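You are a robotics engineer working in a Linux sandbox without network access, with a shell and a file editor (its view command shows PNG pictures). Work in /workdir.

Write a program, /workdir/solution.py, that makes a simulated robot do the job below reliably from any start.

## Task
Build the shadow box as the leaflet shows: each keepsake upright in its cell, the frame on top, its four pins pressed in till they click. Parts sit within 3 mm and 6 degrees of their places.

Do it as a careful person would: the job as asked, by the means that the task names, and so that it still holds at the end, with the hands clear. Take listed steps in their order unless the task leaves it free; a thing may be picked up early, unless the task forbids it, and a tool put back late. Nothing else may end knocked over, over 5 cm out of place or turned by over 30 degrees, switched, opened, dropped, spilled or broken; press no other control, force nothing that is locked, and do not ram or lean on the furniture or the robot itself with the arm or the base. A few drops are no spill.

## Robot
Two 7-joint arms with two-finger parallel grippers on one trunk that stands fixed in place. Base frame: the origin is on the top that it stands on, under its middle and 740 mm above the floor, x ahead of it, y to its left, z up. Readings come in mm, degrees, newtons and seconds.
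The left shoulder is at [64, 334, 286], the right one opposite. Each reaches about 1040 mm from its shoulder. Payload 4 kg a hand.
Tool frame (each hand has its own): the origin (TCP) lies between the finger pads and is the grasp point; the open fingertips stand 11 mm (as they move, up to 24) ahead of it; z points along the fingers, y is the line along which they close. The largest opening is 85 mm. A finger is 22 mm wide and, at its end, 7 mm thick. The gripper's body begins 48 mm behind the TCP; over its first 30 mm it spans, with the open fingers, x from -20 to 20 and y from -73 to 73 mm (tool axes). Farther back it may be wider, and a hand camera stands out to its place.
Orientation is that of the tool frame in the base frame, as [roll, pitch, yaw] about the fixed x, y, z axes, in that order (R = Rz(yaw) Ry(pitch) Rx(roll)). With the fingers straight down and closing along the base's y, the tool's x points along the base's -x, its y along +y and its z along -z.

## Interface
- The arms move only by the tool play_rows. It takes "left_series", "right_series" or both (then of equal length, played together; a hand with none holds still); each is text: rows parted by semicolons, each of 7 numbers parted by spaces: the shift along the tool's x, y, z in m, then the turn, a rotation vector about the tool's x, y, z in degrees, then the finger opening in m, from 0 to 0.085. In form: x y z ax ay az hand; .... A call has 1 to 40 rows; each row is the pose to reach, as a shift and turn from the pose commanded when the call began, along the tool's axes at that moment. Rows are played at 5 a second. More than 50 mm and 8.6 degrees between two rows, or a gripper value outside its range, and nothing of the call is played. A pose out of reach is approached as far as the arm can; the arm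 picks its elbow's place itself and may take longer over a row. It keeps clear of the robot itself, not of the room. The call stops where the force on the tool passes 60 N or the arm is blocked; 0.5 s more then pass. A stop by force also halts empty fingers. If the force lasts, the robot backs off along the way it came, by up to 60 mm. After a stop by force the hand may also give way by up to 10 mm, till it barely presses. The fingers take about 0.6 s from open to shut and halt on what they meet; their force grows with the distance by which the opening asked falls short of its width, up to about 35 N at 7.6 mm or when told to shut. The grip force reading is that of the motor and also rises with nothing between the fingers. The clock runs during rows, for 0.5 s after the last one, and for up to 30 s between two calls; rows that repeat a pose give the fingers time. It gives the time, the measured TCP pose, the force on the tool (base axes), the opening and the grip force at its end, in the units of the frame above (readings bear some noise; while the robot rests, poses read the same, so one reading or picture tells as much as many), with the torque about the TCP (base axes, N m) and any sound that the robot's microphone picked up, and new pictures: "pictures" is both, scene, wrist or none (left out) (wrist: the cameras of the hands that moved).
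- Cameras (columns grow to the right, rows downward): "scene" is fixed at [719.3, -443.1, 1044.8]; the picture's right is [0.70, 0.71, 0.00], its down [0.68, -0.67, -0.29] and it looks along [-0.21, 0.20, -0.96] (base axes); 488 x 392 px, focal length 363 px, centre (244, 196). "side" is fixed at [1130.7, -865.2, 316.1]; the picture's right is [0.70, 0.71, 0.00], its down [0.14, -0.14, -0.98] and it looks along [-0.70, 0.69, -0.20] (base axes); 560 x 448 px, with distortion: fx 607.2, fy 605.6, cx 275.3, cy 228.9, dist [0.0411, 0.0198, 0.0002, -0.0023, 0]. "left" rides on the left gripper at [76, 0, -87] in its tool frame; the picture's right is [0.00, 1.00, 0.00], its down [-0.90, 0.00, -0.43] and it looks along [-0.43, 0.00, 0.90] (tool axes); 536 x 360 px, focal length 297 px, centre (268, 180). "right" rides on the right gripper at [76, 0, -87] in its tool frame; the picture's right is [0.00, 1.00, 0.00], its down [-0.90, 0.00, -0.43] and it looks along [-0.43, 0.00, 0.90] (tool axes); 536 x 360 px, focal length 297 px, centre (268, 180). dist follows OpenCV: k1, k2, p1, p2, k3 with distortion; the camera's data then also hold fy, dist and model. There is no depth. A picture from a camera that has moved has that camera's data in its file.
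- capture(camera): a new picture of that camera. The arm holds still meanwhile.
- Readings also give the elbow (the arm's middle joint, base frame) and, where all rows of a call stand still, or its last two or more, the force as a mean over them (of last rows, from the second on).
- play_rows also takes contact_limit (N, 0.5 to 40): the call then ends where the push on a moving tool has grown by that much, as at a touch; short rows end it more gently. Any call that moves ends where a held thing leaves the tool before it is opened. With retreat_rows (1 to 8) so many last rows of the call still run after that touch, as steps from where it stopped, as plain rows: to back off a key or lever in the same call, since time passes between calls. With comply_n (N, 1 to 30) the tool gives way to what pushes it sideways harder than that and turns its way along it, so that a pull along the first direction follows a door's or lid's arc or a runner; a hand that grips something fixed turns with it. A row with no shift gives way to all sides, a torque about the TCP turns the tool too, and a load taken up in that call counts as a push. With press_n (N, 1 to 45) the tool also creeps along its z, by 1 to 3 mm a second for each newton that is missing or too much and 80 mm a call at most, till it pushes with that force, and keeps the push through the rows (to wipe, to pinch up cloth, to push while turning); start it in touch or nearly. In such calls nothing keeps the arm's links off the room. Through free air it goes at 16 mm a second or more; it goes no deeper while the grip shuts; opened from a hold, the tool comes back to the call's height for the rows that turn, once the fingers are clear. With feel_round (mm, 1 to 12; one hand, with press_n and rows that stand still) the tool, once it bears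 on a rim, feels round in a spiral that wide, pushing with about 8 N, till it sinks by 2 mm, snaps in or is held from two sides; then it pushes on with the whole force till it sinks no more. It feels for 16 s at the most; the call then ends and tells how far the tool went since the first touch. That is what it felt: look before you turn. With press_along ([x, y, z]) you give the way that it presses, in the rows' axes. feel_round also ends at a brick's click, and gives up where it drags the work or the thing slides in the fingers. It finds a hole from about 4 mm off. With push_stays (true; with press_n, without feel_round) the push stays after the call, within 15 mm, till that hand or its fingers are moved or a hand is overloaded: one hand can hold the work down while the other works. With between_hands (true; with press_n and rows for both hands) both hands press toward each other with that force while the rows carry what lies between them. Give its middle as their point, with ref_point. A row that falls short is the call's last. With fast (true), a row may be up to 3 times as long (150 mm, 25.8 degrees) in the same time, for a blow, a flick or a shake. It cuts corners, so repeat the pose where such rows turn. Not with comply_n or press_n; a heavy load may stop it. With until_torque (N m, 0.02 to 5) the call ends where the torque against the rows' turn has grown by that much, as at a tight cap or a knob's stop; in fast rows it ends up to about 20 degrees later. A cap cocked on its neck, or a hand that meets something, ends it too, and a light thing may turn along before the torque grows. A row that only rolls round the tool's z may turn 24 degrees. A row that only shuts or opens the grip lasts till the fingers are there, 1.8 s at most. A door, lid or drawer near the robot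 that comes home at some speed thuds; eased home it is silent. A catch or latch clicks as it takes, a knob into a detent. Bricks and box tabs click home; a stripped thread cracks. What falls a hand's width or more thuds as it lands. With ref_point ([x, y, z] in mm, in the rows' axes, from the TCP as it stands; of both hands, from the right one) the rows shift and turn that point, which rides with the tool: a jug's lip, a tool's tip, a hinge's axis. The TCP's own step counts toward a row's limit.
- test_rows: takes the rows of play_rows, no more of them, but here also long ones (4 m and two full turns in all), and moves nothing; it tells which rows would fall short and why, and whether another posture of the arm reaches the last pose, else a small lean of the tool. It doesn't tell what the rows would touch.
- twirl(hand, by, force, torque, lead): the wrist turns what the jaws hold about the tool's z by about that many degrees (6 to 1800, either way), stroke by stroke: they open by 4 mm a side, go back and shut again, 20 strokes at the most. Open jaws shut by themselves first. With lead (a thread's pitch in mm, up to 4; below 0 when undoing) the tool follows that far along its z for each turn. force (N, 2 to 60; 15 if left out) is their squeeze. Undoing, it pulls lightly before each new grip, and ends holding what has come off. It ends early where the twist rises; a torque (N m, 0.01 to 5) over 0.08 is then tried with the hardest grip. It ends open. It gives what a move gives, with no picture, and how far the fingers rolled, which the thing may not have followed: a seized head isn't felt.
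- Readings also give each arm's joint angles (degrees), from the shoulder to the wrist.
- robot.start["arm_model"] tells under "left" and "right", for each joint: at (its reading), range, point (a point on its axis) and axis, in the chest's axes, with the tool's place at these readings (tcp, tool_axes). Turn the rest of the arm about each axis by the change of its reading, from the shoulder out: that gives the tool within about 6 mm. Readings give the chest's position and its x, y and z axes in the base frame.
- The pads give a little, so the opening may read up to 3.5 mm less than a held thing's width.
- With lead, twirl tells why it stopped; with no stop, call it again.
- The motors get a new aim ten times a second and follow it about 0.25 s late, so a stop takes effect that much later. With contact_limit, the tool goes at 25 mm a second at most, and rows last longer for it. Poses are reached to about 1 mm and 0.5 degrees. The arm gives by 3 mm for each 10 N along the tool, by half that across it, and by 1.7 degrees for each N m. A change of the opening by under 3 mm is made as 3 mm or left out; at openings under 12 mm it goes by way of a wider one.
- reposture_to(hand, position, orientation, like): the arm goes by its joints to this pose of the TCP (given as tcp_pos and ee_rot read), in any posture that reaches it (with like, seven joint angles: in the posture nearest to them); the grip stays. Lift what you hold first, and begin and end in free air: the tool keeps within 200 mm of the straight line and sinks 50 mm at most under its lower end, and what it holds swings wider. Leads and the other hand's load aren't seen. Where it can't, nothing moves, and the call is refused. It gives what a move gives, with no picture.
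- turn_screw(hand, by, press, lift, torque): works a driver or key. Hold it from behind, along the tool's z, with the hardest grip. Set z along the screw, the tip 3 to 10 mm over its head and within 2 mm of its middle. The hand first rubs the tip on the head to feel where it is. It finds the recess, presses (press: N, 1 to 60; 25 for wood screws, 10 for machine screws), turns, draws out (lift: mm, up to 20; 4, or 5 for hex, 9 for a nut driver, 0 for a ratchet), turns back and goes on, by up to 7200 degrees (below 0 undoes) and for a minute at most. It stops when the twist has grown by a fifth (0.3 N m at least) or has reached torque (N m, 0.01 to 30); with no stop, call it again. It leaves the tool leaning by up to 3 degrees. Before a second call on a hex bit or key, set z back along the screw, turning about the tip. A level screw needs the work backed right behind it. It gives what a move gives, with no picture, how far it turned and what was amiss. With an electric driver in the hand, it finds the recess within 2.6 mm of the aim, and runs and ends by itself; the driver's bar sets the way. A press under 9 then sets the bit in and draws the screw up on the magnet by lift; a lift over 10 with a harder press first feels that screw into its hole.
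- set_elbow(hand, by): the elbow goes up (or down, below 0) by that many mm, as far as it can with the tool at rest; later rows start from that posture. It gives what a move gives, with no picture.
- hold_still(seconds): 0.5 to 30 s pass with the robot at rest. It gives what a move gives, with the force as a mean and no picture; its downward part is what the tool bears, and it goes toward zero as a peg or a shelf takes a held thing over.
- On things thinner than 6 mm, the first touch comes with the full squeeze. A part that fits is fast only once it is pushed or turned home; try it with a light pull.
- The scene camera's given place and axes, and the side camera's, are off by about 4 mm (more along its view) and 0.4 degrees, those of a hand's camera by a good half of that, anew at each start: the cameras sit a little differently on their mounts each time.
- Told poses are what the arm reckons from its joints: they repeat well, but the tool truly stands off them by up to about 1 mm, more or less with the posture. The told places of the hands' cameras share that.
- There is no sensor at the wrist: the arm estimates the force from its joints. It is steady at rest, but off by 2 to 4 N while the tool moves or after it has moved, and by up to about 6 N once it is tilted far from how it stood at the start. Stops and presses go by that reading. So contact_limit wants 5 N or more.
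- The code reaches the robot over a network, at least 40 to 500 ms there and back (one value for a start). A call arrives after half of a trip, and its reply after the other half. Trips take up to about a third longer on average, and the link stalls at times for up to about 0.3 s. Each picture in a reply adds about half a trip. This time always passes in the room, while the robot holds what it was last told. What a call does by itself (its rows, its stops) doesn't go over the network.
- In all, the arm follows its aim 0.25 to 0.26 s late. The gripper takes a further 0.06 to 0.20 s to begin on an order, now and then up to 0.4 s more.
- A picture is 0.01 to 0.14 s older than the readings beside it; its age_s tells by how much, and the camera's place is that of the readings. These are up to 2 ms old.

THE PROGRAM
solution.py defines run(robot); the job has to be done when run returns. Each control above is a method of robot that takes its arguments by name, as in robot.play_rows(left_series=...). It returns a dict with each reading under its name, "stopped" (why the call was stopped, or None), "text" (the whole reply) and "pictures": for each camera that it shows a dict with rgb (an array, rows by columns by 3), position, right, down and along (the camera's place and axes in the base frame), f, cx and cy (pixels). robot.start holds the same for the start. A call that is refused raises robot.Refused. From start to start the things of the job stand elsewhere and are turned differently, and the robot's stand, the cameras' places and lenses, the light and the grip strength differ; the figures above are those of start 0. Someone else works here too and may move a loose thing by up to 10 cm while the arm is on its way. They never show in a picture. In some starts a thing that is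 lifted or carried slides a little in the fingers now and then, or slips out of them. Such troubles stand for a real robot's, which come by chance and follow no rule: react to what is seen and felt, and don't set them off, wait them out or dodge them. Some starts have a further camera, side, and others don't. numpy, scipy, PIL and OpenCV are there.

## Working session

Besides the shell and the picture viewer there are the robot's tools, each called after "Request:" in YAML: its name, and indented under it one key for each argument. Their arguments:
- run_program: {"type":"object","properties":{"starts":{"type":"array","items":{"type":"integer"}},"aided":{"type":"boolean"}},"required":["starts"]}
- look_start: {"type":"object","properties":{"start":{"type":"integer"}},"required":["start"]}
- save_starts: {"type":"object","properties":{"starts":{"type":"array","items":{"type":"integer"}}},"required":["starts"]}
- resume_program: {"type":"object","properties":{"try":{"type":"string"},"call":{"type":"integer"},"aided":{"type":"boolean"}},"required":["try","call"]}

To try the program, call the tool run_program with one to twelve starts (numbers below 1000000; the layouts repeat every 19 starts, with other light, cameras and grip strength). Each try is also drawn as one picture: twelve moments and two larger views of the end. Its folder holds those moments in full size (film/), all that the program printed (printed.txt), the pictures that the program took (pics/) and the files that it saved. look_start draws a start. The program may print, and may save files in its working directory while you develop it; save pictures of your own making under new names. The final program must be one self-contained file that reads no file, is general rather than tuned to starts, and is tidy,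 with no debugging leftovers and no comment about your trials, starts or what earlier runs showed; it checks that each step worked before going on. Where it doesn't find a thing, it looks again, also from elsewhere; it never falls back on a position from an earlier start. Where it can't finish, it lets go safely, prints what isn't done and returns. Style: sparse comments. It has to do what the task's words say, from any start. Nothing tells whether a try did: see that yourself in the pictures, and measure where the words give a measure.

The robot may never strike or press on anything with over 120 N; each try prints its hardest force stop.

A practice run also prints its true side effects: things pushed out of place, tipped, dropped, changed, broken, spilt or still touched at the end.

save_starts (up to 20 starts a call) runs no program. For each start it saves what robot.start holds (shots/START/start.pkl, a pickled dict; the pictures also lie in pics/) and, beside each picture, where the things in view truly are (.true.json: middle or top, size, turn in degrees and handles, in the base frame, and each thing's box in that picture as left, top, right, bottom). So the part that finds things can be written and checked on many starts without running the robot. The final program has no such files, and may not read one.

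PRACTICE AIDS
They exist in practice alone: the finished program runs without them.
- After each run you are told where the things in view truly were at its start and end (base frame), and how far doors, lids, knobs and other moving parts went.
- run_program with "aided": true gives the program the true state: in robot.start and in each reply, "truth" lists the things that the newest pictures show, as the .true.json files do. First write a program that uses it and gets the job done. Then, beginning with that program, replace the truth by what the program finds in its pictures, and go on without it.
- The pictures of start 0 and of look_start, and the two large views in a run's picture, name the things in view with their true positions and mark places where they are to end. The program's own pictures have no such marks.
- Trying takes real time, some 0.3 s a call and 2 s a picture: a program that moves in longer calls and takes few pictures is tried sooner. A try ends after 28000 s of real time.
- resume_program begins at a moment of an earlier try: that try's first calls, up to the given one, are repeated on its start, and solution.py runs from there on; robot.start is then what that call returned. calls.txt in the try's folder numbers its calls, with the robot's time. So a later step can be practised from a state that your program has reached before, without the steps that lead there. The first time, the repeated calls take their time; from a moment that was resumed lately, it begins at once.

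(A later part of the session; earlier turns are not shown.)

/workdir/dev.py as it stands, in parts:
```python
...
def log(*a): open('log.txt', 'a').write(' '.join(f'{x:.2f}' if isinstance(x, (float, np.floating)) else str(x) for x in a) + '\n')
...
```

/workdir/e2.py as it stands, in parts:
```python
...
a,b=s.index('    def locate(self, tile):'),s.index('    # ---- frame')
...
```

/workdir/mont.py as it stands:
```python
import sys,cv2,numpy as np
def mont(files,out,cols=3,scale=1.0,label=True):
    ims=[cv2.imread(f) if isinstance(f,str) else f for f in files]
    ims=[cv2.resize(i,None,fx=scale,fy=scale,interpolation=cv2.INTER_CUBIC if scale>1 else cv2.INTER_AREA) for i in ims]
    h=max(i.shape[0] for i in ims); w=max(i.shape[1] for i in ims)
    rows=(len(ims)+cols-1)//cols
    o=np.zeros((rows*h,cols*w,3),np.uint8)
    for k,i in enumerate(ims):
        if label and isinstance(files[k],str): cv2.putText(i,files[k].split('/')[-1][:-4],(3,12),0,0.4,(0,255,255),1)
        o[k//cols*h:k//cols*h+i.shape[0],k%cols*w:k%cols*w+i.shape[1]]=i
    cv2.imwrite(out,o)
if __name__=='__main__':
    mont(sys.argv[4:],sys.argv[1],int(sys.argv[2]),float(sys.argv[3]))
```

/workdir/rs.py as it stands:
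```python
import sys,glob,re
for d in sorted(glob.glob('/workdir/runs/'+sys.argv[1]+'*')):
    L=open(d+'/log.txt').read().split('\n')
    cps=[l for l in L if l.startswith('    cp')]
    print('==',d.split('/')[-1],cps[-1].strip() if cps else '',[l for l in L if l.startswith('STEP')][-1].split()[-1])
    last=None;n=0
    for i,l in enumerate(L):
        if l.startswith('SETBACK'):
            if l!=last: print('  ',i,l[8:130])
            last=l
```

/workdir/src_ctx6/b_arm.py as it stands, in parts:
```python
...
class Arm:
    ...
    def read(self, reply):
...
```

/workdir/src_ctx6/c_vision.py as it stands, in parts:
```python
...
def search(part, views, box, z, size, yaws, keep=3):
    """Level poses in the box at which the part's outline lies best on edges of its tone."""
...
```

Request:
run_program:
  starts: [3,4,5,6,8,9,12,13,15,18,19,14]

```text
start 3: the program ran to its end; ended at 1038 s after 482 calls; force stops 0; side effects: none; picture: runs/043_start3/film.png
truly, at the start (base frame, mm): keepsake case middle [497.0, -237.0, 18.0], turned -7.0 degrees; lighthouse tile middle [248.0, -205.0, 19.0], turned -3.0 degrees; star tile middle [333.0, -128.0, 17.0], turned 0.0 degrees; boat tile middle [163.0, -282.0, 18.0], turned 3.0 degrees; compass tile middle [113.0, -130.0, 15.0], turned 41.0 degrees; heart tile middle [335.0, -316.0, 18.0], turned 1.0 degrees; bottle tile middle [152.0, 10.0, 10.0], turned 28.0 degrees; house tile middle [248.0, -282.0, 18.0], turned 1.0 degrees; photo tile middle [333.0, -205.0, 17.0], turned -3.0 degrees; spool tile middle [163.0, -205.0, 20.0], turned 0.0 degrees; long divider middle [747.0, -343.0, 17.0], turned 0.0 degrees; short divider middle [747.0, -277.0, 17.0], turned 0.0 degrees; long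 divider middle [747.0, -310.0, 17.0], turned 0.0 degrees; short divider middle [747.0, -244.0, 17.0], turned 0.0 degrees; glazed frame middle [749.0, -95.0, 20.0], turned -1.0 degrees; corner pin middle [193.0, -129.0, 14.0], turned -35.0 degrees
truly, at the end (base frame, mm): keepsake case middle [492.0, -230.0, 18.0], turned -5.0 degrees; lighthouse tile middle [438.0, -175.0, 17.0], turned -5.0 degrees; star tile middle [496.0, -179.0, 15.0], turned -4.0 degrees; boat tile middle [554.0, -185.0, 16.0], turned -5.0 degrees; compass tile middle [433.0, -225.0, 15.0], turned -5.0 degrees; heart tile middle [492.0, -229.0, 16.0], turned -6.0 degrees; bottle tile middle [550.0, -234.0, 16.0], turned -6.0 degrees; house tile middle [428.0, -274.0, 16.0], turned -5.0 degrees; photo tile middle [488.0, -280.0, 15.0], turned -5.0 degrees; spool tile middle [546.0, -286.0, 18.0], turned -3.0 degrees; long divider middle [489.0, -255.0, 19.0], turned -5.0 degrees; short divider middle [521.0, -232.0, 19.0], turned 85.0 degrees; long divider middle [494.0, -204.0, 19.0], turned -5.0 degrees; short divider middle [462.0, -227.0, 19.0], turned 85.0 degrees; glazed frame middle [491.0, -230.0, 41.0], turned -5.0 degrees; corner pin middle [577.0, -318.0, 44.0], turned -52.0 degrees
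a pin: it is no longer where it was
a pin: something is in the way of the fingers
a pin: stopped in row 26 (left hand): the arm was blocked (upper arm on something outside); the commanded pose is now the measured one
a pin: stopped in row 4 (left hand): the arm was blocked (upper arm on something outside); the commanded pose is now the measured one
a pin: it is no longer where it was
a pin: something is in the way of the fingers
Not done: a pin, a pin, a pin

start 4: the program ran to its end; ended at 1426 s after 649 calls; force stops 0; side effects: sb star broken; picture: runs/043_start4/film.png
truly, at the start (base frame, mm): keepsake case middle [494.0, -288.0, 18.0], turned 0.0 degrees; lighthouse tile middle [248.0, -205.0, 19.0], turned -3.0 degrees; star tile middle [503.0, -97.0, 9.0], turned -178.0 degrees; boat tile middle [177.0, -282.0, 18.0], turned 97.0 degrees; compass tile middle [147.0, -110.0, 17.0], turned -112.0 degrees; heart tile middle [342.0, -300.0, 18.0], turned 28.0 degrees; bottle tile middle [195.0, 38.0, 10.0], turned 129.0 degrees; house tile middle [248.0, -282.0, 18.0], turned 1.0 degrees; photo tile middle [333.0, -205.0, 17.0], turned -3.0 degrees; spool tile middle [163.0, -205.0, 20.0], turned 0.0 degrees; long divider middle [736.0, -318.0, 17.0], turned -1.0 degrees; short divider middle [737.0, -252.0, 17.0], turned -1.0 degrees; long divider middle [736.0, -285.0, 17.0], turned -1.0 degrees; short divider middle [737.0, -219.0, 17.0], turned -1.0 degrees; glazed frame middle [740.0, -108.0, 20.0], turned -1.0 degrees; corner pin middle [217.0, -76.0, 15.0], turned 33.0 degrees
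truly, at the end (base frame, mm): keepsake case middle [510.0, -269.0, 18.0], turned -1.0 degrees; lighthouse tile middle [453.0, -218.0, 17.0], turned -1.0 degrees; star tile middle [513.0, -218.0, 15.0], turned 0.0 degrees; boat tile middle [569.0, -220.0, 16.0], turned -1.0 degrees; compass tile middle [452.0, -268.0, 15.0], turned -2.0 degrees; heart tile middle [511.0, -269.0, 16.0], turned -1.0 degrees; bottle tile middle [569.0, -270.0, 16.0], turned -1.0 degrees; house tile middle [452.0, -319.0, 16.0], turned -1.0 degrees; photo tile middle [510.0, -319.0, 15.0], turned -1.0 degrees; spool tile middle [568.0, -320.0, 18.0], turned 179.0 degrees; long divider middle [510.0, -294.0, 19.0], turned -1.0 degrees; short divider middle [540.0, -270.0, 19.0], turned -91.0 degrees; long divider middle [511.0, -244.0, 19.0], turned -1.0 degrees; short divider middle [481.0, -269.0, 19.0], turned -91.0 degrees; glazed frame middle [510.0, -270.0, 41.0], turned -1.0 degrees; corner pin middle [602.0, -351.0, 44.0], turned -116.0 degrees
the star: it does not go into its cell
the star: it is no longer where it was
the spool: it slipped out of the fingers
the spool: it is no longer where it was
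the spool: it is no longer where it was
The shadow box is built.

start 5: the program ran to its end; ended at 666 s after 342 calls; force stops 0; side effects: none; picture: runs/043_start5/film.png
truly, at the start (base frame, mm): keepsake case middle [496.0, -219.0, 18.0], turned -1.0 degrees; lighthouse tile middle [248.0, -205.0, 19.0], turned -3.0 degrees; star tile middle [333.0, -128.0, 17.0], turned 0.0 degrees; boat tile middle [165.0, -299.0, 18.0], turned 103.0 degrees; compass tile middle [138.0, -103.0, 17.0], turned -22.0 degrees; heart tile middle [333.0, -282.0, 18.0], turned 2.0 degrees; bottle tile middle [248.0, -128.0, 18.0], turned -2.0 degrees; house tile middle [248.0, -282.0, 18.0], turned 1.0 degrees; photo tile middle [333.0, -205.0, 17.0], turned -3.0 degrees; spool tile middle [117.0, -198.0, 19.0], turned 38.0 degrees; long divider middle [751.0, -328.0, 17.0], turned 1.0 degrees; short divider middle [750.0, -262.0, 17.0], turned 1.0 degrees; long divider middle [750.0, -295.0, 17.0], turned 1.0 degrees; short divider middle [749.0, -229.0, 17.0], turned 1.0 degrees; glazed frame middle [747.0, -118.0, 20.0], turned 1.0 degrees; corner pin middle [182.0, -238.0, 15.0], turned -174.0 degrees
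truly, at the end (base frame, mm): keepsake case middle [507.0, -211.0, 18.0], turned -1.0 degrees; lighthouse tile middle [448.0, -159.0, 17.0], turned -1.0 degrees; star tile middle [508.0, -160.0, 15.0], turned -1.0 degrees; boat tile middle [566.0, -162.0, 16.0], turned -1.0 degrees; compass tile middle [448.0, -210.0, 15.0], turned 0.0 degrees; heart tile middle [506.0, -210.0, 16.0], turned -2.0 degrees; bottle tile middle [566.0, -212.0, 16.0], turned -2.0 degrees; house tile middle [448.0, -260.0, 16.0], turned -1.0 degrees; photo tile middle [506.0, -261.0, 15.0], turned -1.0 degrees; spool tile middle [117.0, -198.0, 19.0], turned 38.0 degrees; long divider middle [507.0, -185.0, 19.0], turned -1.0 degrees; short divider middle [536.0, -211.0, 19.0], turned 89.0 degrees; long divider middle [506.0, -236.0, 19.0], turned -1.0 degrees; short divider middle [478.0, -210.0, 19.0], turned 89.0 degrees; glazed frame middle [747.0, -118.0, 20.0], turned 1.0 degrees; corner pin middle [182.0, -241.0, 15.0], turned -86.0 degrees
the spool: it is out of reach
the spool: it is out of reach
the spool: its place cannot be made out
the spool: it is out of reach
the spool: it is out of reach
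Not done: the spool, the frame, a pin, a pin, a pin, a pin

start 6: the program ran to its end; ended at 1136 s after 586 calls; force stops 0; side effects: none; picture: runs/043_start6/film.png
truly, at the start (base frame, mm): keepsake case middle [555.0, -192.0, 18.0], turned 0.0 degrees; lighthouse tile middle [298.0, -205.0, 19.0], turned -3.0 degrees; star tile middle [414.0, -114.0, 17.0], turned 106.0 degrees; boat tile middle [191.0, -311.0, 18.0], turned -146.0 degrees; compass tile middle [274.0, -107.0, 17.0], turned 112.0 degrees; heart tile middle [383.0, -282.0, 18.0], turned 2.0 degrees; bottle tile middle [297.0, 30.0, 10.0], turned 70.0 degrees; house tile middle [298.0, -282.0, 18.0], turned 1.0 degrees; photo tile middle [409.0, -203.0, 17.0], turned -97.0 degrees; spool tile middle [193.0, -168.0, 20.0], turned 180.0 degrees; long divider middle [785.0, -331.0, 17.0], turned 0.0 degrees; short divider middle [785.0, -265.0, 17.0], turned 0.0 degrees; long divider middle [785.0, -298.0, 17.0], turned 0.0 degrees; short divider middle [785.0, -232.0, 17.0], turned 0.0 degrees; glazed frame middle [785.0, -121.0, 20.0], turned 0.0 degrees; corner pin middle [223.0, -52.0, 27.0], turned -90.0 degrees
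truly, at the end (base frame, mm): keepsake case middle [576.0, -187.0, 18.0], turned 1.0 degrees; lighthouse tile middle [516.0, -138.0, 17.0], turned 1.0 degrees; star tile middle [576.0, -136.0, 15.0], turned 1.0 degrees; boat tile middle [633.0, -136.0, 16.0], turned 1.0 degrees; compass tile middle [517.0, -188.0, 15.0], turned 1.0 degrees; heart tile middle [575.0, -186.0, 16.0], turned 1.0 degrees; bottle tile middle [634.0, -186.0, 16.0], turned 1.0 degrees; house tile middle [518.0, -239.0, 16.0], turned 1.0 degrees; photo tile middle [577.0, -239.0, 15.0], turned 1.0 degrees; spool tile middle [636.0, -237.0, 18.0], turned -179.0 degrees; long divider middle [576.0, -213.0, 19.0], turned 1.0 degrees; short divider middle [605.0, -187.0, 19.0], turned -89.0 degrees; long divider middle [576.0, -162.0, 19.0], turned 1.0 degrees; short divider middle [546.0, -188.0, 19.0], turned -89.0 degrees; glazed frame middle [576.0, -187.0, 41.0], turned 1.0 degrees; corner pin middle [670.0, -267.0, 44.0], turned -68.0 degrees
a pin: something is in the way of the fingers
a pin: it does not click
a pin: it is no longer where it was
a pin: it is no longer where it was
a pin: it is no longer where it was
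a pin: something is in the way of the fingers
a pin: something is in the way of the fingers
a pin: it is no longer where it was
a pin: it is no longer where it was
Not done: a pin

start 8: the program ran to its end; ended at 538 s after 264 calls; force stops 0; side effects: none; picture: runs/043_start8/film.png
truly, at the start (base frame, mm): keepsake case middle [502.0, -207.0, 18.0], turned 0.0 degrees; lighthouse tile middle [248.0, -205.0, 19.0], turned -3.0 degrees; star tile middle [333.0, -128.0, 17.0], turned 0.0 degrees; boat tile middle [156.0, -320.0, 17.0], turned -69.0 degrees; compass tile middle [127.0, -122.0, 17.0], turned -111.0 degrees; heart tile middle [340.0, -316.0, 18.0], turned -57.0 degrees; bottle tile middle [248.0, -128.0, 18.0], turned -2.0 degrees; house tile middle [248.0, -282.0, 18.0], turned 1.0 degrees; photo tile middle [333.0, -205.0, 17.0], turned -3.0 degrees; spool tile middle [137.0, -237.0, 20.0], turned 154.0 degrees; long divider middle [737.0, -330.0, 17.0], turned 1.0 degrees; short divider middle [736.0, -264.0, 17.0], turned 1.0 degrees; long divider middle [737.0, -297.0, 17.0], turned 1.0 degrees; short divider middle [735.0, -231.0, 17.0], turned 1.0 degrees; glazed frame middle [733.0, -120.0, 20.0], turned 1.0 degrees; corner pin middle [195.0, -157.0, 15.0], turned -56.0 degrees
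truly, at the end (base frame, mm): keepsake case middle [489.0, -198.0, 18.0], turned -1.0 degrees; lighthouse tile middle [429.0, -147.0, 17.0], turned -1.0 degrees; star tile middle [489.0, -147.0, 15.0], turned -1.0 degrees; boat tile middle [548.0, -148.0, 16.0], turned 0.0 degrees; compass tile middle [430.0, -197.0, 15.0], turned -2.0 degrees; heart tile middle [335.0, -328.0, 18.0], turned -58.0 degrees; bottle tile middle [247.0, -139.0, 18.0], turned -3.0 degrees; house tile middle [244.0, -293.0, 18.0], turned 0.0 degrees; photo tile middle [330.0, -217.0, 17.0], turned -4.0 degrees; spool tile middle [134.0, -245.0, 20.0], turned 153.0 degrees; long divider middle [489.0, -223.0, 19.0], turned 0.0 degrees; short divider middle [519.0, -198.0, 19.0], turned 90.0 degrees; long divider middle [490.0, -172.0, 19.0], turned 0.0 degrees; short divider middle [460.0, -198.0, 19.0], turned 89.0 degrees; glazed frame middle [733.0, -121.0, 20.0], turned 1.0 degrees; corner pin middle [193.0, -167.0, 15.0], turned -88.0 degrees
the heart: stopped in row 6 (left hand): the arm was blocked (upper arm on something outside); the commanded pose is now the measured one
the heart: stopped in row 5 (left hand): the arm was blocked (upper arm on something outside); the commanded pose is now the measured one
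the heart: stopped in row 5 (left hand): the arm was blocked (upper arm on something outside); the commanded pose is now the measured one
the heart: stopped in row 5 (left hand): the arm was blocked (upper arm on something outside); the commanded pose is now the measured one
the heart: stopped in row 5 (left hand): the arm was blocked (upper arm on something outside); the commanded pose is now the measured one
Not done: the heart, the bottle, the house, the photo, the spool, the frame, a pin, a pin, a pin, a pin

start 9: the program ran to its end; ended at 1682 s after 855 calls; force stops 1, the hardest at 61 N; side effects: none; picture: runs/043_start9/film.png
truly, at the start (base frame, mm): keepsake case middle [495.0, -182.0, 18.0], turned 0.0 degrees; lighthouse tile middle [248.0, -205.0, 19.0], turned -3.0 degrees; star tile middle [333.0, -128.0, 17.0], turned 0.0 degrees; boat tile middle [163.0, -282.0, 18.0], turned 3.0 degrees; compass tile middle [109.0, -102.0, 14.0], turned 163.0 degrees; heart tile middle [333.0, -282.0, 18.0], turned 2.0 degrees; bottle tile middle [248.0, -128.0, 18.0], turned -2.0 degrees; house tile middle [238.0, -310.0, 18.0], turned -111.0 degrees; photo tile middle [333.0, -205.0, 17.0], turned -3.0 degrees; spool tile middle [137.0, -215.0, 20.0], turned 173.0 degrees; long divider middle [755.0, -319.0, 17.0], turned 2.0 degrees; short divider middle [753.0, -254.0, 17.0], turned 2.0 degrees; long divider middle [754.0, -286.0, 17.0], turned 2.0 degrees; short divider middle [752.0, -221.0, 17.0], turned 2.0 degrees; glazed frame middle [748.0, -110.0, 20.0], turned 2.0 degrees; corner pin middle [186.0, -108.0, 15.0], turned 176.0 degrees
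truly, at the end (base frame, mm): keepsake case middle [534.0, -211.0, 18.0], turned 6.0 degrees; lighthouse tile middle [469.0, -167.0, 17.0], turned 6.0 degrees; star tile middle [528.0, -161.0, 15.0], turned 6.0 degrees; boat tile middle [586.0, -155.0, 16.0], turned 6.0 degrees; compass tile middle [475.0, -217.0, 15.0], turned 6.0 degrees; heart tile middle [533.0, -211.0, 16.0], turned 6.0 degrees; bottle tile middle [592.0, -206.0, 16.0], turned 6.0 degrees; house tile middle [480.0, -268.0, 16.0], turned 6.0 degrees; photo tile middle [538.0, -262.0, 15.0], turned 6.0 degrees; spool tile middle [597.0, -256.0, 18.0], turned -174.0 degrees; long divider middle [531.0, -186.0, 19.0], turned 6.0 degrees; short divider middle [563.0, -208.0, 19.0], turned 96.0 degrees; long divider middle [536.0, -237.0, 19.0], turned 6.0 degrees; short divider middle [505.0, -214.0, 19.0], turned 96.0 degrees; glazed frame middle [534.0, -211.0, 41.0], turned 6.0 degrees; corner pin middle [635.0, -282.0, 44.0], turned -40.0 degrees
the boat: something is in the way of the fingers
the boat: something is in the way of the fingers
a pin: it slipped out of the fingers
a pin: stopped in row 5 (right hand): the arm was blocked (hand on something outside); the commanded pose is now the measured one
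a pin: it is no longer where it was
a pin: it is no longer where it was
a pin: it is no longer where it was
a pin: it is no longer where it was
a pin: it is no longer where it was
Not done: a pin

start 12: the program ran to its end; ended at 1919 s after 824 calls; force stops 0; side effects: none; picture: runs/043_start12/film.png
truly, at the start (base frame, mm): keepsake case middle [505.0, -192.0, 18.0], turned 0.0 degrees; lighthouse tile middle [248.0, -205.0, 19.0], turned -3.0 degrees; star tile middle [439.0, -56.0, 9.0], turned -87.0 degrees; boat tile middle [163.0, -282.0, 18.0], turned 3.0 degrees; compass tile middle [163.0, -128.0, 17.0], turned -1.0 degrees; heart tile middle [345.0, -307.0, 18.0], turned 80.0 degrees; bottle tile middle [236.0, 45.0, 10.0], turned 83.0 degrees; house tile middle [248.0, -282.0, 18.0], turned 1.0 degrees; photo tile middle [351.0, -174.0, 17.0], turned 128.0 degrees; spool tile middle [163.0, -205.0, 20.0], turned 0.0 degrees; long divider middle [746.0, -339.0, 17.0], turned 0.0 degrees; short divider middle [746.0, -273.0, 17.0], turned 0.0 degrees; long divider middle [746.0, -306.0, 17.0], turned 0.0 degrees; short divider middle [746.0, -240.0, 17.0], turned 0.0 degrees; glazed frame middle [752.0, -101.0, 20.0], turned -14.0 degrees; corner pin middle [136.0, 52.0, 7.0], turned -110.0 degrees
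truly, at the end (base frame, mm): keepsake case middle [518.0, -177.0, 18.0], turned 2.0 degrees; lighthouse tile middle [457.0, -129.0, 17.0], turned 2.0 degrees; star tile middle [516.0, -126.0, 15.0], turned 3.0 degrees; boat tile middle [575.0, -124.0, 16.0], turned 3.0 degrees; compass tile middle [459.0, -179.0, 15.0], turned 1.0 degrees; heart tile middle [518.0, -177.0, 16.0], turned 2.0 degrees; bottle tile middle [576.0, -175.0, 16.0], turned 2.0 degrees; house tile middle [462.0, -230.0, 16.0], turned 2.0 degrees; photo tile middle [519.0, -227.0, 15.0], turned 2.0 degrees; spool tile middle [578.0, -226.0, 18.0], turned -178.0 degrees; long divider middle [519.0, -203.0, 19.0], turned 2.0 degrees; short divider middle [547.0, -176.0, 19.0], turned -87.0 degrees; long divider middle [516.0, -152.0, 19.0], turned 2.0 degrees; short divider middle [488.0, -179.0, 19.0], turned -88.0 degrees; glazed frame middle [517.0, -177.0, 41.0], turned 2.0 degrees; corner pin middle [422.0, -100.0, 44.0], turned -136.0 degrees
the boat: stopped in row 14 (left hand): the arm was blocked; the commanded pose is now the measured one
the spool: its place cannot be made out
the spool: its place cannot be made out
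a pin: it does not go into its hole
a pin: it does not go into its hole
The shadow box is built.

start 13: the program ran to its end; ended at 446 s after 238 calls; force stops 0; side effects: none; picture: runs/043_start13/film.png
truly, at the start (base frame, mm): keepsake case middle [497.0, -186.0, 18.0], turned -4.0 degrees; lighthouse tile middle [248.0, -205.0, 19.0], turned -3.0 degrees; star tile middle [333.0, -128.0, 17.0], turned 0.0 degrees; boat tile middle [155.0, -295.0, 18.0], turned 30.0 degrees; compass tile middle [105.0, -78.0, 14.0], turned 24.0 degrees; heart tile middle [333.0, -282.0, 18.0], turned 2.0 degrees; bottle tile middle [209.0, 47.0, 10.0], turned -91.0 degrees; house tile middle [248.0, -282.0, 18.0], turned 1.0 degrees; photo tile middle [333.0, -205.0, 17.0], turned -3.0 degrees; spool tile middle [163.0, -205.0, 20.0], turned 0.0 degrees; long divider middle [752.0, -331.0, 17.0], turned 3.0 degrees; short divider middle [749.0, -265.0, 17.0], turned 3.0 degrees; long divider middle [750.0, -298.0, 17.0], turned 3.0 degrees; short divider middle [747.0, -232.0, 17.0], turned 3.0 degrees; glazed frame middle [741.0, -121.0, 20.0], turned 3.0 degrees; corner pin middle [168.0, -84.0, 15.0], turned -102.0 degrees
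truly, at the end (base frame, mm): keepsake case middle [491.0, -184.0, 18.0], turned -5.0 degrees; lighthouse tile middle [438.0, -129.0, 17.0], turned -6.0 degrees; star tile middle [497.0, -134.0, 15.0], turned -5.0 degrees; boat tile middle [155.0, -295.0, 18.0], turned 30.0 degrees; compass tile middle [105.0, -78.0, 14.0], turned 24.0 degrees; heart tile middle [333.0, -282.0, 18.0], turned 2.0 degrees; bottle tile middle [209.0, 47.0, 10.0], turned -91.0 degrees; house tile middle [248.0, -282.0, 18.0], turned 1.0 degrees; photo tile middle [333.0, -205.0, 17.0], turned -3.0 degrees; spool tile middle [163.0, -205.0, 20.0], turned 0.0 degrees; long divider middle [489.0, -210.0, 19.0], turned -5.0 degrees; short divider middle [521.0, -187.0, 19.0], turned 85.0 degrees; long divider middle [494.0, -159.0, 19.0], turned -5.0 degrees; short divider middle [462.0, -182.0, 19.0], turned 85.0 degrees; glazed frame middle [741.0, -122.0, 20.0], turned 3.0 degrees; corner pin middle [171.0, -85.0, 15.0], turned -13.0 degrees
the boat: it is out of reach
the boat: it is out of reach
the boat: it is out of reach
the boat: it is out of reach
the boat: it is out of reach
Not done: the boat, the compass, the heart, the bottle, the house, the photo, the spool, the frame, a pin, a pin, a pin, a pin

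start 15: the program ran to its end; ended at 1221 s after 612 calls; force stops 0; side effects: none; picture: runs/043_start15/film.png
truly, at the start (base frame, mm): keepsake case middle [505.0, -192.0, 18.0], turned 0.0 degrees; lighthouse tile middle [248.0, -205.0, 19.0], turned -3.0 degrees; star tile middle [441.0, -56.0, 9.0], turned -45.0 degrees; boat tile middle [163.0, -282.0, 18.0], turned 3.0 degrees; compass tile middle [163.0, -128.0, 17.0], turned -1.0 degrees; heart tile middle [355.0, -320.0, 17.0], turned -25.0 degrees; bottle tile middle [226.0, 29.0, 10.0], turned 173.0 degrees; house tile middle [248.0, -282.0, 18.0], turned 1.0 degrees; photo tile middle [328.0, -169.0, 17.0], turned -53.0 degrees; spool tile middle [163.0, -205.0, 20.0], turned 0.0 degrees; long divider middle [735.0, -314.0, 17.0], turned -4.0 degrees; short divider middle [740.0, -248.0, 17.0], turned -4.0 degrees; long divider middle [737.0, -281.0, 17.0], turned -4.0 degrees; short divider middle [742.0, -215.0, 17.0], turned -4.0 degrees; glazed frame middle [749.0, -105.0, 20.0], turned -4.0 degrees; corner pin middle [221.0, -74.0, 14.0], turned -121.0 degrees
truly, at the end (base frame, mm): keepsake case middle [508.0, -183.0, 18.0], turned 1.0 degrees; lighthouse tile middle [449.0, -133.0, 17.0], turned 1.0 degrees; star tile middle [507.0, -132.0, 15.0], turned 1.0 degrees; boat tile middle [565.0, -131.0, 16.0], turned 1.0 degrees; compass tile middle [449.0, -183.0, 15.0], turned 1.0 degrees; heart tile middle [508.0, -182.0, 16.0], turned 1.0 degrees; bottle tile middle [566.0, -182.0, 16.0], turned 0.0 degrees; house tile middle [450.0, -233.0, 16.0], turned 1.0 degrees; photo tile middle [508.0, -232.0, 15.0], turned 1.0 degrees; spool tile middle [566.0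, -232.0, 18.0], turned -179.0 degrees; long divider middle [508.0, -208.0, 19.0], turned 1.0 degrees; short divider middle [537.0, -182.0, 19.0], turned -89.0 degrees; long divider middle [507.0, -157.0, 19.0], turned 1.0 degrees; short divider middle [478.0, -183.0, 19.0], turned -89.0 degrees; glazed frame middle [507.0, -182.0, 41.0], turned 1.0 degrees; corner pin middle [602.0, -262.0, 44.0], turned -45.0 degrees
a pin: something is in the way of the fingers
a pin: something is in the way of the fingers
a pin: something is in the way of the fingers
a pin: something is in the way of the fingers
a pin: it is no longer where it was
a pin: it is no longer where it was
Not done: a pin

start 18: the program ran to its end; ended at 1042 s after 515 calls; force stops 0; side effects: none; picture: runs/043_start18/film.png
truly, at the start (base frame, mm): keepsake case middle [502.0, -246.0, 18.0], turned 102.0 degrees; lighthouse tile middle [259.0, -202.0, 19.0], turned -108.0 degrees; star tile middle [475.0, -59.0, 9.0], turned 137.0 degrees; boat tile middle [178.0, -317.0, 18.0], turned 176.0 degrees; compass tile middle [156.0, -105.0, 17.0], turned -71.0 degrees; heart tile middle [333.0, -282.0, 18.0], turned 2.0 degrees; bottle tile middle [296.0, -98.0, 18.0], turned 8.0 degrees; house tile middle [248.0, -282.0, 18.0], turned 1.0 degrees; photo tile middle [337.0, -168.0, 17.0], turned -87.0 degrees; spool tile middle [173.0, -215.0, 20.0], turned 112.0 degrees; long divider middle [748.0, -346.0, 17.0], turned 2.0 degrees; short divider middle [745.0, -280.0, 17.0], turned 2.0 degrees; long divider middle [747.0, -313.0, 17.0], turned 2.0 degrees; short divider middle [744.0, -247.0, 17.0], turned 2.0 degrees; glazed frame middle [740.0, -136.0, 20.0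], turned 2.0 degrees; corner pin middle [211.0, -79.0, 15.0], turned -180.0 degrees
truly, at the end (base frame, mm): keepsake case middle [498.0, -231.0, 18.0], turned 102.0 degrees; lighthouse tile middle [461.0, -298.0, 17.0], turned 102.0 degrees; star tile middle [448.0, -241.0, 15.0], turned 103.0 degrees; boat tile middle [435.0, -184.0, 16.0], turned 102.0 degrees; compass tile middle [511.0, -289.0, 15.0], turned 102.0 degrees; heart tile middle [498.0, -231.0, 16.0], turned 102.0 degrees; bottle tile middle [486.0, -174.0, 16.0], turned 102.0 degrees; house tile middle [561.0, -277.0, 16.0], turned 102.0 degrees; photo tile middle [547.0, -220.0, 15.0], turned 103.0 degrees; spool tile middle [535.0, -163.0, 18.0], turned -78.0 degrees; long divider middle [473.0, -236.0, 19.0], turned -78.0 degrees; short divider middle [492.0, -202.0, 19.0], turned -168.0 degrees; long divider middle [523.0, -226.0, 19.0], turned -78.0 degrees; short divider middle [504.0, -260.0, 19.0], turned 12.0 degrees; glazed frame middle [497.0, -230.0, 41.0], turned -78.0 degrees; corner pin middle [596.0, -305.0, 44.0], turned -76.0 degrees
a pin: it is no longer where it was
The shadow box is built.

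start 19: the program ran to its end; ended at 1195 s after 535 calls; force stops 0; side effects: none; picture: runs/043_start19/film.png
truly, at the start (base frame, mm): keepsake case middle [508.0, -192.0, 18.0], turned 0.0 degrees; lighthouse tile middle [239.0, -167.0, 19.0], turned -72.0 degrees; star tile middle [349.0, -108.0, 17.0], turned -5.0 degrees; boat tile middle [150.0, -320.0, 17.0], turned 105.0 degrees; compass tile middle [163.0, -128.0, 17.0], turned -1.0 degrees; heart tile middle [333.0, -282.0, 18.0], turned 2.0 degrees; bottle tile middle [196.0, 47.0, 10.0], turned -98.0 degrees; house tile middle [242.0, -296.0, 18.0], turned -141.0 degrees; photo tile middle [333.0, -205.0, 17.0], turned -3.0 degrees; spool tile middle [130.0, -228.0, 20.0], turned -99.0 degrees; long divider middle [746.0, -340.0, 17.0], turned 0.0 degrees; short divider middle [746.0, -274.0, 17.0], turned 0.0 degrees; long divider middle [746.0, -307.0, 17.0], turned 0.0 degrees; short divider middle [746.0, -241.0, 17.0], turned 0.0 degrees; glazed frame middle [737.0, -95.0, 20.0], turned -7.0 degrees; corner pin middle [142.0, -74.0, 15.0], turned 168.0 degrees
truly, at the end (base frame, mm): keepsake case middle [507.0, -185.0, 18.0], turned 1.0 degrees; lighthouse tile middle [448.0, -136.0, 17.0], turned 1.0 degrees; star tile middle [506.0, -133.0, 15.0], turned 2.0 degrees; boat tile middle [564.0, -133.0, 16.0], turned 1.0 degrees; compass tile middle [448.0, -186.0, 15.0], turned 0.0 degrees; heart tile middle [507.0, -184.0, 16.0], turned 1.0 degrees; bottle tile middle [565.0, -184.0, 16.0], turned 1.0 degrees; house tile middle [450.0, -237.0, 16.0], turned 1.0 degrees; photo tile middle [508.0, -236.0, 15.0], turned 1.0 degrees; spool tile middle [566.0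, -234.0, 18.0], turned -179.0 degrees; long divider middle [507.0, -210.0, 19.0], turned 2.0 degrees; short divider middle [536.0, -184.0, 19.0], turned -89.0 degrees; long divider middle [506.0, -160.0, 19.0], turned 1.0 degrees; short divider middle [477.0, -186.0, 19.0], turned -89.0 degrees; glazed frame middle [506.0, -186.0, 41.0], turned 2.0 degrees; corner pin middle [602.0, -264.0, 44.0], turned -64.0 degrees
a pin: something is in the way of the fingers
The shadow box is built.

start 14: the program ran to its end; ended at 832 s after 410 calls; force stops 0; side effects: none; picture: runs/043_start14/film.png
truly, at the start (base frame, mm): keepsake case middle [518.0, -219.0, 18.0], turned 90.0 degrees; lighthouse tile middle [248.0, -205.0, 19.0], turned -3.0 degrees; star tile middle [333.0, -128.0, 17.0], turned 0.0 degrees; boat tile middle [163.0, -282.0, 18.0], turned 3.0 degrees; compass tile middle [227.0, -131.0, 17.0], turned -49.0 degrees; heart tile middle [333.0, -282.0, 18.0], turned 2.0 degrees; bottle tile middle [170.0, 28.0, 10.0], turned 102.0 degrees; house tile middle [248.0, -282.0, 18.0], turned 1.0 degrees; photo tile middle [333.0, -205.0, 17.0], turned -3.0 degrees; spool tile middle [118.0, -198.0, 19.0], turned -154.0 degrees; long divider middle [748.0, -326.0, 17.0], turned 0.0 degrees; short divider middle [748.0, -260.0, 17.0], turned 0.0 degrees; long divider middle [748.0, -293.0, 17.0], turned 0.0 degrees; short divider middle [748.0, -227.0, 17.0], turned 0.0 degrees; glazed frame middle [745.0, -91.0, 20.0], turned 7.0 degrees; corner pin middle [173.0, -52.0, 27.0], turned -90.0 degrees
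truly, at the end (base frame, mm): keepsake case middle [501.0, -223.0, 18.0], turned 90.0 degrees; lighthouse tile middle [451.0, -281.0, 17.0], turned 90.0 degrees; star tile middle [450.0, -222.0, 15.0], turned 90.0 degrees; boat tile middle [451.0, -164.0, 16.0], turned 90.0 degrees; compass tile middle [501.0, -281.0, 15.0], turned 91.0 degrees; heart tile middle [500.0, -223.0, 16.0], turned 89.0 degrees; bottle tile middle [170.0, 28.0, 10.0], turned 102.0 degrees; house tile middle [248.0, -282.0, 18.0], turned 1.0 degrees; photo tile middle [333.0, -205.0, 17.0], turned -2.0 degrees; spool tile middle [118.0, -198.0, 19.0], turned -154.0 degrees; long divider middle [475.0, -222.0, 19.0], turned -90.0 degrees; short divider middle [501.0, -193.0, 19.0], turned 0.0 degrees; long divider middle [527.0, -222.0, 19.0], turned -90.0 degrees; short divider middle [501.0, -252.0, 19.0], turned 0.0 degrees; glazed frame middle [745.0, -93.0, 20.0], turned 7.0 degrees; corner pin middle [173.0, -52.0, 27.0], turned -90.0 degrees
the compass: the left hand did not get where it was sent
the compass: it is no longer where it was
the bottle: it is no longer where it was
the bottle: it is no longer where it was
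the bottle: something is in the way of the fingers
the bottle: its place cannot be made out
the bottle: its place cannot be made out
Not done: the bottle, the house, the photo, the spool, the frame, a pin, a pin, a pin, a pin
```

```bash
cd /workdir; python3 rs.py 043; grep -h "blocked" runs/043*/trace.txt | cut -c1-330
```

```text
== 043_start12 cp 0 call 823 1848.60
   145 the boat stopped in row 14 (left hand): the arm was blocked; the commanded pose is now the measured one
   287 the spool its place cannot be made out
   501 a pin it does not go into its hole
== 043_start13 cp 12 call 187 420.70
   142 the boat it is out of reach
== 043_start14 cp 9 call 295 768.50
   179 the compass the left hand did not get where it was sent
   188 the compass it is no longer where it was
   240 the bottle it is no longer where it was
   287 the bottle something is in the way of the fingers
   312 the bottle its place cannot be made out
== 043_start15 cp 1 call 464 1110.20
   322 a pin something is in the way of the fingers
   420 a pin it is no longer where it was
== 043_start18 cp 0 call 514 938.30
   278 a pin it is no longer where it was
== 043_start19 cp 0 call 534 1081.10
   370 a pin something is in the way of the fingers
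== 043_start3 cp 3 call 409 986.90
   298 a pin it is no longer where it was
   330 a pin something is in the way of the fingers
   340 a pin stopped in row 26 (left hand): the arm was blocked (upper arm on something outside); the commanded pose is now the m
   343 a pin stopped in row 4 (left hand): the arm was blocked (upper arm on something outside); the commanded pose is now the me
   358 a pin it is no longer where it was
   371 a pin something is in the way of the fingers
== 043_start4 cp 0 call 648 1301.40
   150 the star it does not go into its cell
   203 the star it is no longer where it was
   337 the spool it slipped out of the fingers
   354 the spool it is no longer where it was
== 043_start5 cp 6 call 292 649.50
   229 the spool it is out of reach
   264 the spool its place cannot be made out
   276 the spool it is out of reach
== 043_start6 cp 1 call 508 1092.70
   325 a pin something is in the way of the fingers
   354 a pin it does not click
   373 a pin it is no longer where it was
   433 a pin something is in the way of the fingers
   459 a pin it is no longer where it was
== 043_start8 cp 10 call 243 529.60
   190 the heart stopped in row 6 (left hand): the arm was blocked (upper arm on something outside); the commanded pose is now th
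   193 the heart stopped in row 5 (left hand): the arm was blocked (upper arm on something outside); the commanded pose is now th
== 043_start9 cp 1 call 664 1620.00
   152 the boat something is in the way of the fingers
   392 a pin it slipped out of the fingers
   452 a pin stopped in row 5 (right hand): the arm was blocked (hand on something outside); the commanded pose is now the measur
   518 a pin it is no longer where it was
193 470.2 left at [ 511.2 -146.8   95.7] rot [169.4, -38.5, -84.6] q [  0.6  72.  -67.3  78.5  37.8  40.5  33.3] F [ 2.6 -0.9 -0.6] w 26.0 ['the left upper arm leant on something, up to 45 N', 'stopped in row 14 (left hand): the arm was blocked; the commanded pose is now the measured one']
436 933.8 left at [335.  -14.4 125.6] rot [178.1, -14.7, -97.9] q [ -1.   50.4 -72.1 110.   50.9  49.4   6.2] F [-1.4 -1.2 -1.5] w 60.1 ['the left upper arm leant on something, up to 51 N', 'hardest press of base, trunk or arm so far: 48 N', 'stopped in row 26 (left hand): the arm was blocked (upper arm on something outside); th
438 937.4 left at [326.1 -19.8 147.9] rot [177.1, -14.7, -98.5] q [ -1.1  49.2 -74.7 108.1  47.2  52.6   8.2] F [ 0.1 -0.9 -1. ] w 65.3 ['the left upper arm leant on something, up to 65 N', 'hardest press of base, trunk or arm so far: 65 N', 'stopped in row 5 (left hand): the arm was blocked (upper arm on something outside); the
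439 938.7 left at [318.3 -23.9 173.2] rot [176.8, -14.8, -99.3] q [ -1.4  47.4 -77.4 106.1  43.9  55.8  10.1] F [ 1.9  0.4 -2.5] w 65.3 ['the left upper arm leant on something, up to 57 N', 'hardest press of base, trunk or arm so far: 65 N', 'stopped in row 4 (left hand): the arm was blocked (upper arm on something outside); the
245 505.8 left at [326.4  31.9 346.9] rot [-180.0, -0.1, -40.5] q [ -0.1  40.8 -95.1  83.9  41.1  97.9 -49.3] F [ 1.5  2.  -1.3] w 85.1 ['the left upper arm leant on something, up to 48 N', 'stopped in row 6 (left hand): the arm was blocked (upper arm on something outside); the commanded pose is now the measured one']
249 513.2 left at [328.1  44.8 346.1] rot [-179.7, -0.1, -40.5] q [ -2.6  40.6 -96.6  85.5  41.   97.9 -48.9] F [ 0.   1.7 -0.8] w 85.1 ['the left upper arm leant on something, up to 44 N', 'stopped in row 5 (left hand): the arm was blocked (upper arm on something outside); the commanded pose is now the measured one']
253 519.2 left at [327.6  42.9 345.4] rot [-179.9, -0.4, -41.0] q [ -2.6  40.9 -97.   85.7  41.4  97.6 -48.8] F [0.3 0.6 0.7] w 85.1 ['the left upper arm leant on something, up to 40 N', 'stopped in row 5 (left hand): the arm was blocked (upper arm on something outside); the commanded pose is now the measured one']
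257 526.7 left at [327.7  31.5 345.2] rot [-179.9, -0.2, -40.8] q [  0.   41.  -95.2  84.   41.5  97.9 -49.1] F [-0.1  1.5  0. ] w 85.1 ['the left upper arm leant on something, up to 47 N', 'stopped in row 5 (left hand): the arm was blocked (upper arm on something outside); the commanded pose is now the measured one']
261 532.9 left at [327.5  43.7 345. ] rot [-180.0, 0.0, -40.5] q [ -2.6  40.7 -96.5  85.5  40.9  97.6 -48.8] F [-0.8 -0.1  2.9] w 85.1 ['the left upper arm leant on something, up to 45 N', 'stopped in row 5 (left hand): the arm was blocked (upper arm on something outside); the commanded pose is now the measured one']
624 1227.3 right at [ 442.1 -125.8  113.5] rot [13.0, -81.0, -70.2] q [-35.7 106.6 -73.1  71.8   0.5  86.  113.7] F [ 0.9 -2.2 -0.3] w 12.8 ['the right wrist leant on something, up to 63 N', 'hardest press of base, trunk or arm so far: 61 N', 'stopped in row 5 (right hand): the arm was blocked (hand on something outside); the co
```

View /workdir/runs/043_start8/film.png

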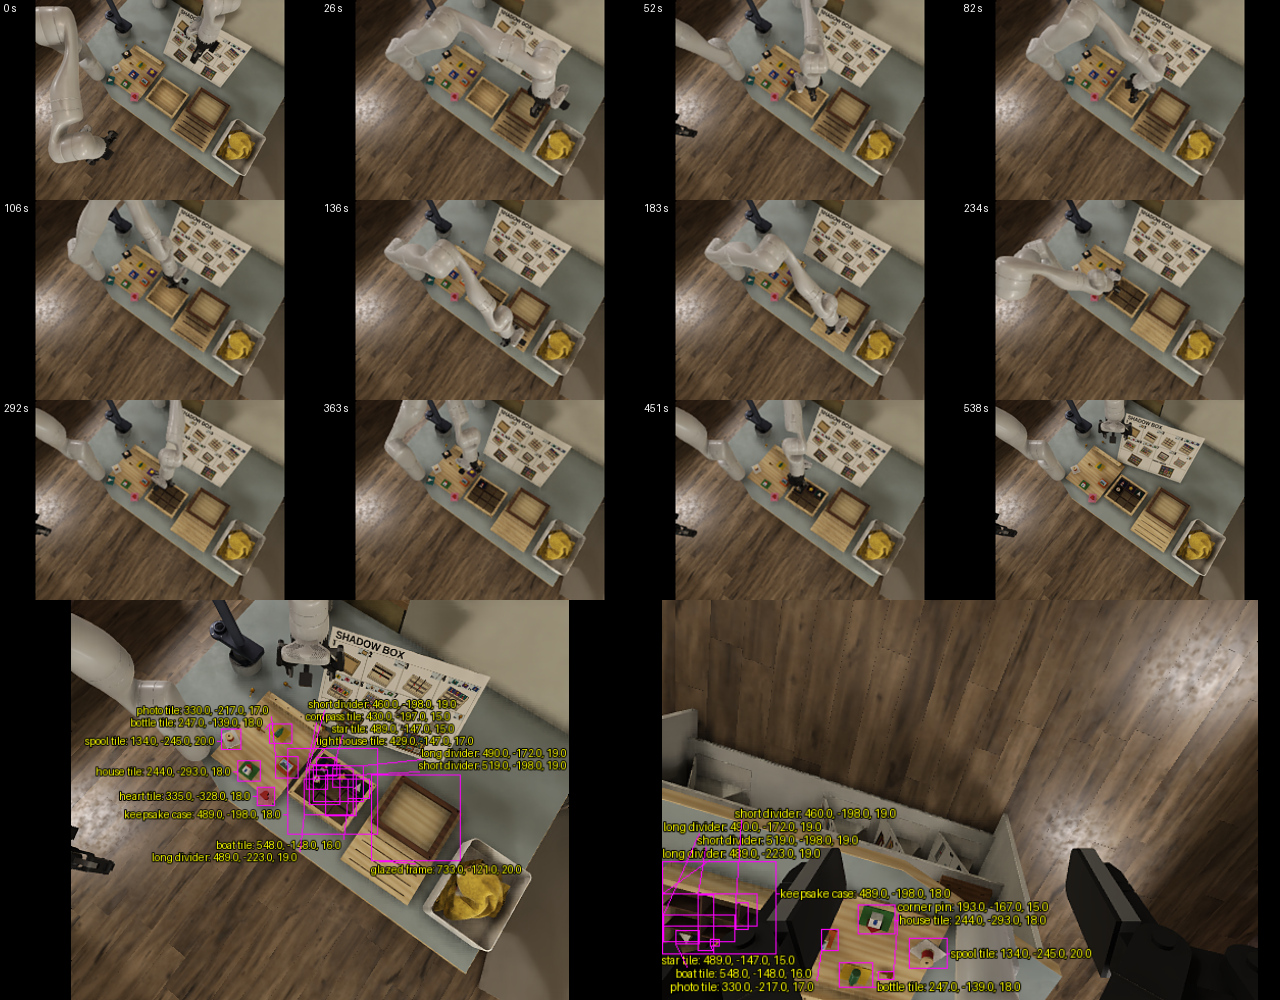

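```bash
cd /workdir && awk '$1>=222 && $1<=246' runs/043_start8/trace.txt | sed -E 's/ F .*\] w / w /' | cut -c1-200; echo; python3 - <<'EOF'
import glob,re,numpy as np
for d in sorted(glob.glob('/workdir/runs/043*')):
    Q={'left':[],'right':[]}
    for l in open(d+'/trace.txt'):
        m=re.search(r'(left|right) at .* q \[(.*?)\]',l); Q[m.group(1)].append([float(x) for x in m.group(2).split()])
    L=np.array(Q['left'][3:]);R=np.array(Q['right'][3:])
    print(d[-8:],'L j1 min %.0f j3 %.0f..%.0f | R j3 %.0f..%.0f'%(L[:,0].min(),L[:,2].min(),L[:,2].max(),R[:,2].min(),R[:,2].max()), open(d+'/log.txt').read().count('reposture'),open(d+'/log.txt').read().count('by the joints'))
EOF
grep -h "leant\|hardest" runs/04*/trace.txt runs/03*/trace.txt | grep -o "the [a-z]* [a-z ]* leant on [a-z ]*" | sort | uniq -c
```

```text
222 441.0 left at [ 127.3 -121.1   61.4] rot [179.1, -0.3, -20.7] q [ 65.7  40.5 -23.6 103.5  23.7  39.9 -81.7] w 38.1 []
223 443.0 left at [ 126.7 -121.7   39.9] rot [179.2, -0.3, -20.7] q [ 66.8  42.8 -22.  104.2  24.8  36.9 -82.7] w 38.1 []
224 445.0 left at [ 126.8 -121.8   40.1] rot [179.1, -0.3, -20.7] q [ 66.8  42.7 -22.  104.2  24.8  36.9 -82.7] w 25.5 []
225 446.4 left at [ 127.3 -121.6   56.7] rot [179.1, -0.3, -20.6] q [ 66.1  41.  -23.  103.7  23.7  39.1 -81.7] w 25.5 []
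226 450.8 left at [ 435.  -199.2   84.8] rot [169.6, 9.9, 90.1] q [  60.    48.6    7.3   76.4   -3.5   41.3 -144.4] w 25.5 []
228 453.1 left at [ 430.7 -208.1   77.1] rot [164.3, 16.5, 85.9] q [  60.1   46.3    5.9   86.6   -3.5   24.8 -142.1] w 25.5 []
229 458.8 left at [ 431.3 -209.    64. ] rot [175.4, 7.2, 88.3] q [  56.4   53.8    2.9   67.6   -3.8   50.1 -141.3] w 25.5 []
230 461.0 left at [ 431.8 -208.6   80.2] rot [175.2, 7.1, 88.3] q [  56.6   52.6    3.2   66.9   -3.8   51.9 -141.3] w 25.5 []
231 462.1 left at [ 430.8 -208.    87.2] rot [164.2, 16.7, 85.9] q [  59.8   45.3    5.5   86.4   -2.4   25.7 -143. ] w 25.5 []
233 471.5 left at [ 423.3 -202.8   82.7] rot [-179.1, 29.3, 141.7] q [ 36.1  52.2 -41.4  93.4  80.7  39.5  96.6] w 25.5 []
234 473.5 left at [ 421.7 -201.1   82.9] rot [154.5, 18.0, 83.4] q [ 35.2  52.9 -43.7  95.3  86.4  41.3 145.7] w 25.5 []
236 475.7 left at [ 428.5 -194.3   74.4] rot [166.9, 16.3, 88.8] q [ 28.4  58.1 -51.8  86.   68.4  46.3 165.9] w 25.5 []
237 481.9 left at [ 429.1 -195.3   58.4] rot [177.0, 6.3, 90.9] q [ 27.   79.9 -84.4  67.1  82.1  82.8 175.2] w 25.5 []
238 482.8 left at [ 429.2 -195.    56.1] rot [177.0, 6.3, 90.9] q [ 27.   80.1 -84.3  67.2  82.2  82.6 175.1] w 25.5 []
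239 484.2 left at [ 429.1 -195.    56.1] rot [177.0, 6.3, 90.9] q [ 27.   80.1 -84.3  67.2  82.2  82.6 175.1] w 30.3 []
240 485.9 left at [ 429.  -194.9   81.1] rot [176.9, 6.4, 90.9] q [ 27.2  81.3 -91.5  66.3  86.2  88.8 175.1] w 30.3 ['the left upper arm leant on something, up to 10 N']
241 494.5 left at [ 387.7 -225.9   92.6] rot [-175.4, -18.3, 14.7] q [  47.    79.5  -84.2   52.    93.4  103.3 -112.1] w 85.1 ['the left upper arm leant on something, up to 12 N']
242 495.7 left at [ 386.3 -227.3   71. ] rot [179.7, -20.0, 30.4] q [  47.9   79.7  -79.3   52.3   91.1  100.3 -128. ] w 85.1 ['the left upper arm leant on something, up to 9 N']
244 503.3 left at [330.  -80.3 331. ] rot [179.9, 0.1, -59.9] q [ 21.9  49.1 -88.   68.1  50.6 102.8 -34. ] w 85.1 ['the left upper arm leant on something, up to 7 N']
245 505.8 left at [326.4  31.9 346.9] rot [-180.0, -0.1, -40.5] q [ -0.1  40.8 -95.1  83.9  41.1  97.9 -49.3] w 85.1 ['the left upper arm leant on something, up to 48 N', 'stopped in row 6 (left hand)
246 507.0 left at [326.4  32.  346.9] rot [-180.0, -0.2, -40.5] q [ -0.2  40.8 -95.2  84.   41.1  97.8 -49.3] w 85.1 []

_start12 L j1 min -14 j3 -67..5 | R j3 -82..147 2 0
_start13 L j1 min -12 j3 -43..-1 | R j3 -118..128 2 0
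_start14 L j1 min 4 j3 -44..38 | R j3 -143..106 1 1
_start15 L j1 min -27 j3 -55..18 | R j3 -122..107 1 0
_start18 L j1 min -9 j3 -56..3 | R j3 -121..106 2 0
_start19 L j1 min -8 j3 -50..11 | R j3 -149..104 3 0
3_start3 L j1 min -51 j3 -80..23 | R j3 -110..107 2 0
3_start4 L j1 min -12 j3 -62..1 | R j3 -142..138 5 0
3_start5 L j1 min -12 j3 -44..7 | R j3 -111..107 1 0
3_start6 L j1 min -17 j3 -66..-1 | R j3 -132..107 1 0
3_start8 L j1 min -18 j3 -97..7 | R j3 -110..107 0 0
3_start9 L j1 min -8 j3 -54..21 | R j3 -137..101 3 1
     23 the left upper arm leant on something
      5 the right forearm leant on something
      2 the right wrist leant on something
```

```bash
cd /workdir && rm -f v/a.png; python3 - <<'EOF'
from lib import *
import os
ims=[]
for i in range(19):
    p=glob.glob(f'shots/{i}/pics/*side.png')
    if p: im=cv2.imread(p[0]); cv2.putText(im,str(i),(5,30),0,1,(0,0,255),2); ims.append(cv2.resize(im,None,fx=.75,fy=.75))
print(len(ims)); mont(ims[:9],'v/a.png',3)
EOF
grep -H "right [a-z]* leant" runs/04*/trace.txt runs/03*/trace.txt | sed -E 's/ F .*\] w / w /' | cut -c1-260
```

```text
19
runs/043_start12/trace.txt:811 1886.3 right at [591.9 -77.8  94.9] rot [-179.7, -77.4, -38.0] q [  60.1   67.7    6.8   86.7   76.9   75.4 -153. ] w 12.8 ['the right forearm leant on something, up to 7 N']
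runs/043_start12/trace.txt:813 1888.7 right at [591.3 -78.7  83.7] rot [-179.3, -77.4, -38.3] q [  60.1   69.     6.8   86.4   77.    75.1 -154. ] w 12.8 ['the right forearm leant on something, up to 10 N']
runs/043_start12/trace.txt:814 1891.8 right at [591.3 -79.6  72.8] rot [-179.2, -77.1, -38.6] q [  60.    70.2    6.8   85.8   76.9   74.7 -154.6] w 12.8 ['the right forearm leant on something, up to 12 N']
runs/043_start12/trace.txt:815 1894.0 right at [591.2 -79.5  66.6] rot [-178.8, -77.2, -39.0] q [  59.4   71.     5.8   85.4   77.6   75.5 -155.3] w 12.8 ['the right forearm leant on something, up to 7 N']
runs/043_start12/trace.txt:816 1895.8 right at [590.9 -78.7  65.6] rot [-178.8, -77.2, -39.0] q [  59.5   71.1    5.8   85.2   77.5   75.6 -155.3] w 22.0 ['the right forearm leant on something, up to 11 N']
runs/043_start9/trace.txt:624 1227.3 right at [ 442.1 -125.8  113.5] rot [13.0, -81.0, -70.2] q [-35.7 106.6 -73.1  71.8   0.5  86.  113.7] w 12.8 ['the right wrist leant on something, up to 63 N', 'hardest press of base, trunk or arm so far: 61 N', 'stopped i
runs/043_start9/trace.txt:625 1235.7 right at [ 313.4 -222.    48. ] rot [179.7, 15.0, -64.3] q [ -1.8  30.8 -11.4 134.6 -23.5  21.6 -50.2] w 12.8 ['the right wrist leant on something, up to 5 N', 'hardest press of base, trunk or arm so far: 61 N']
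```

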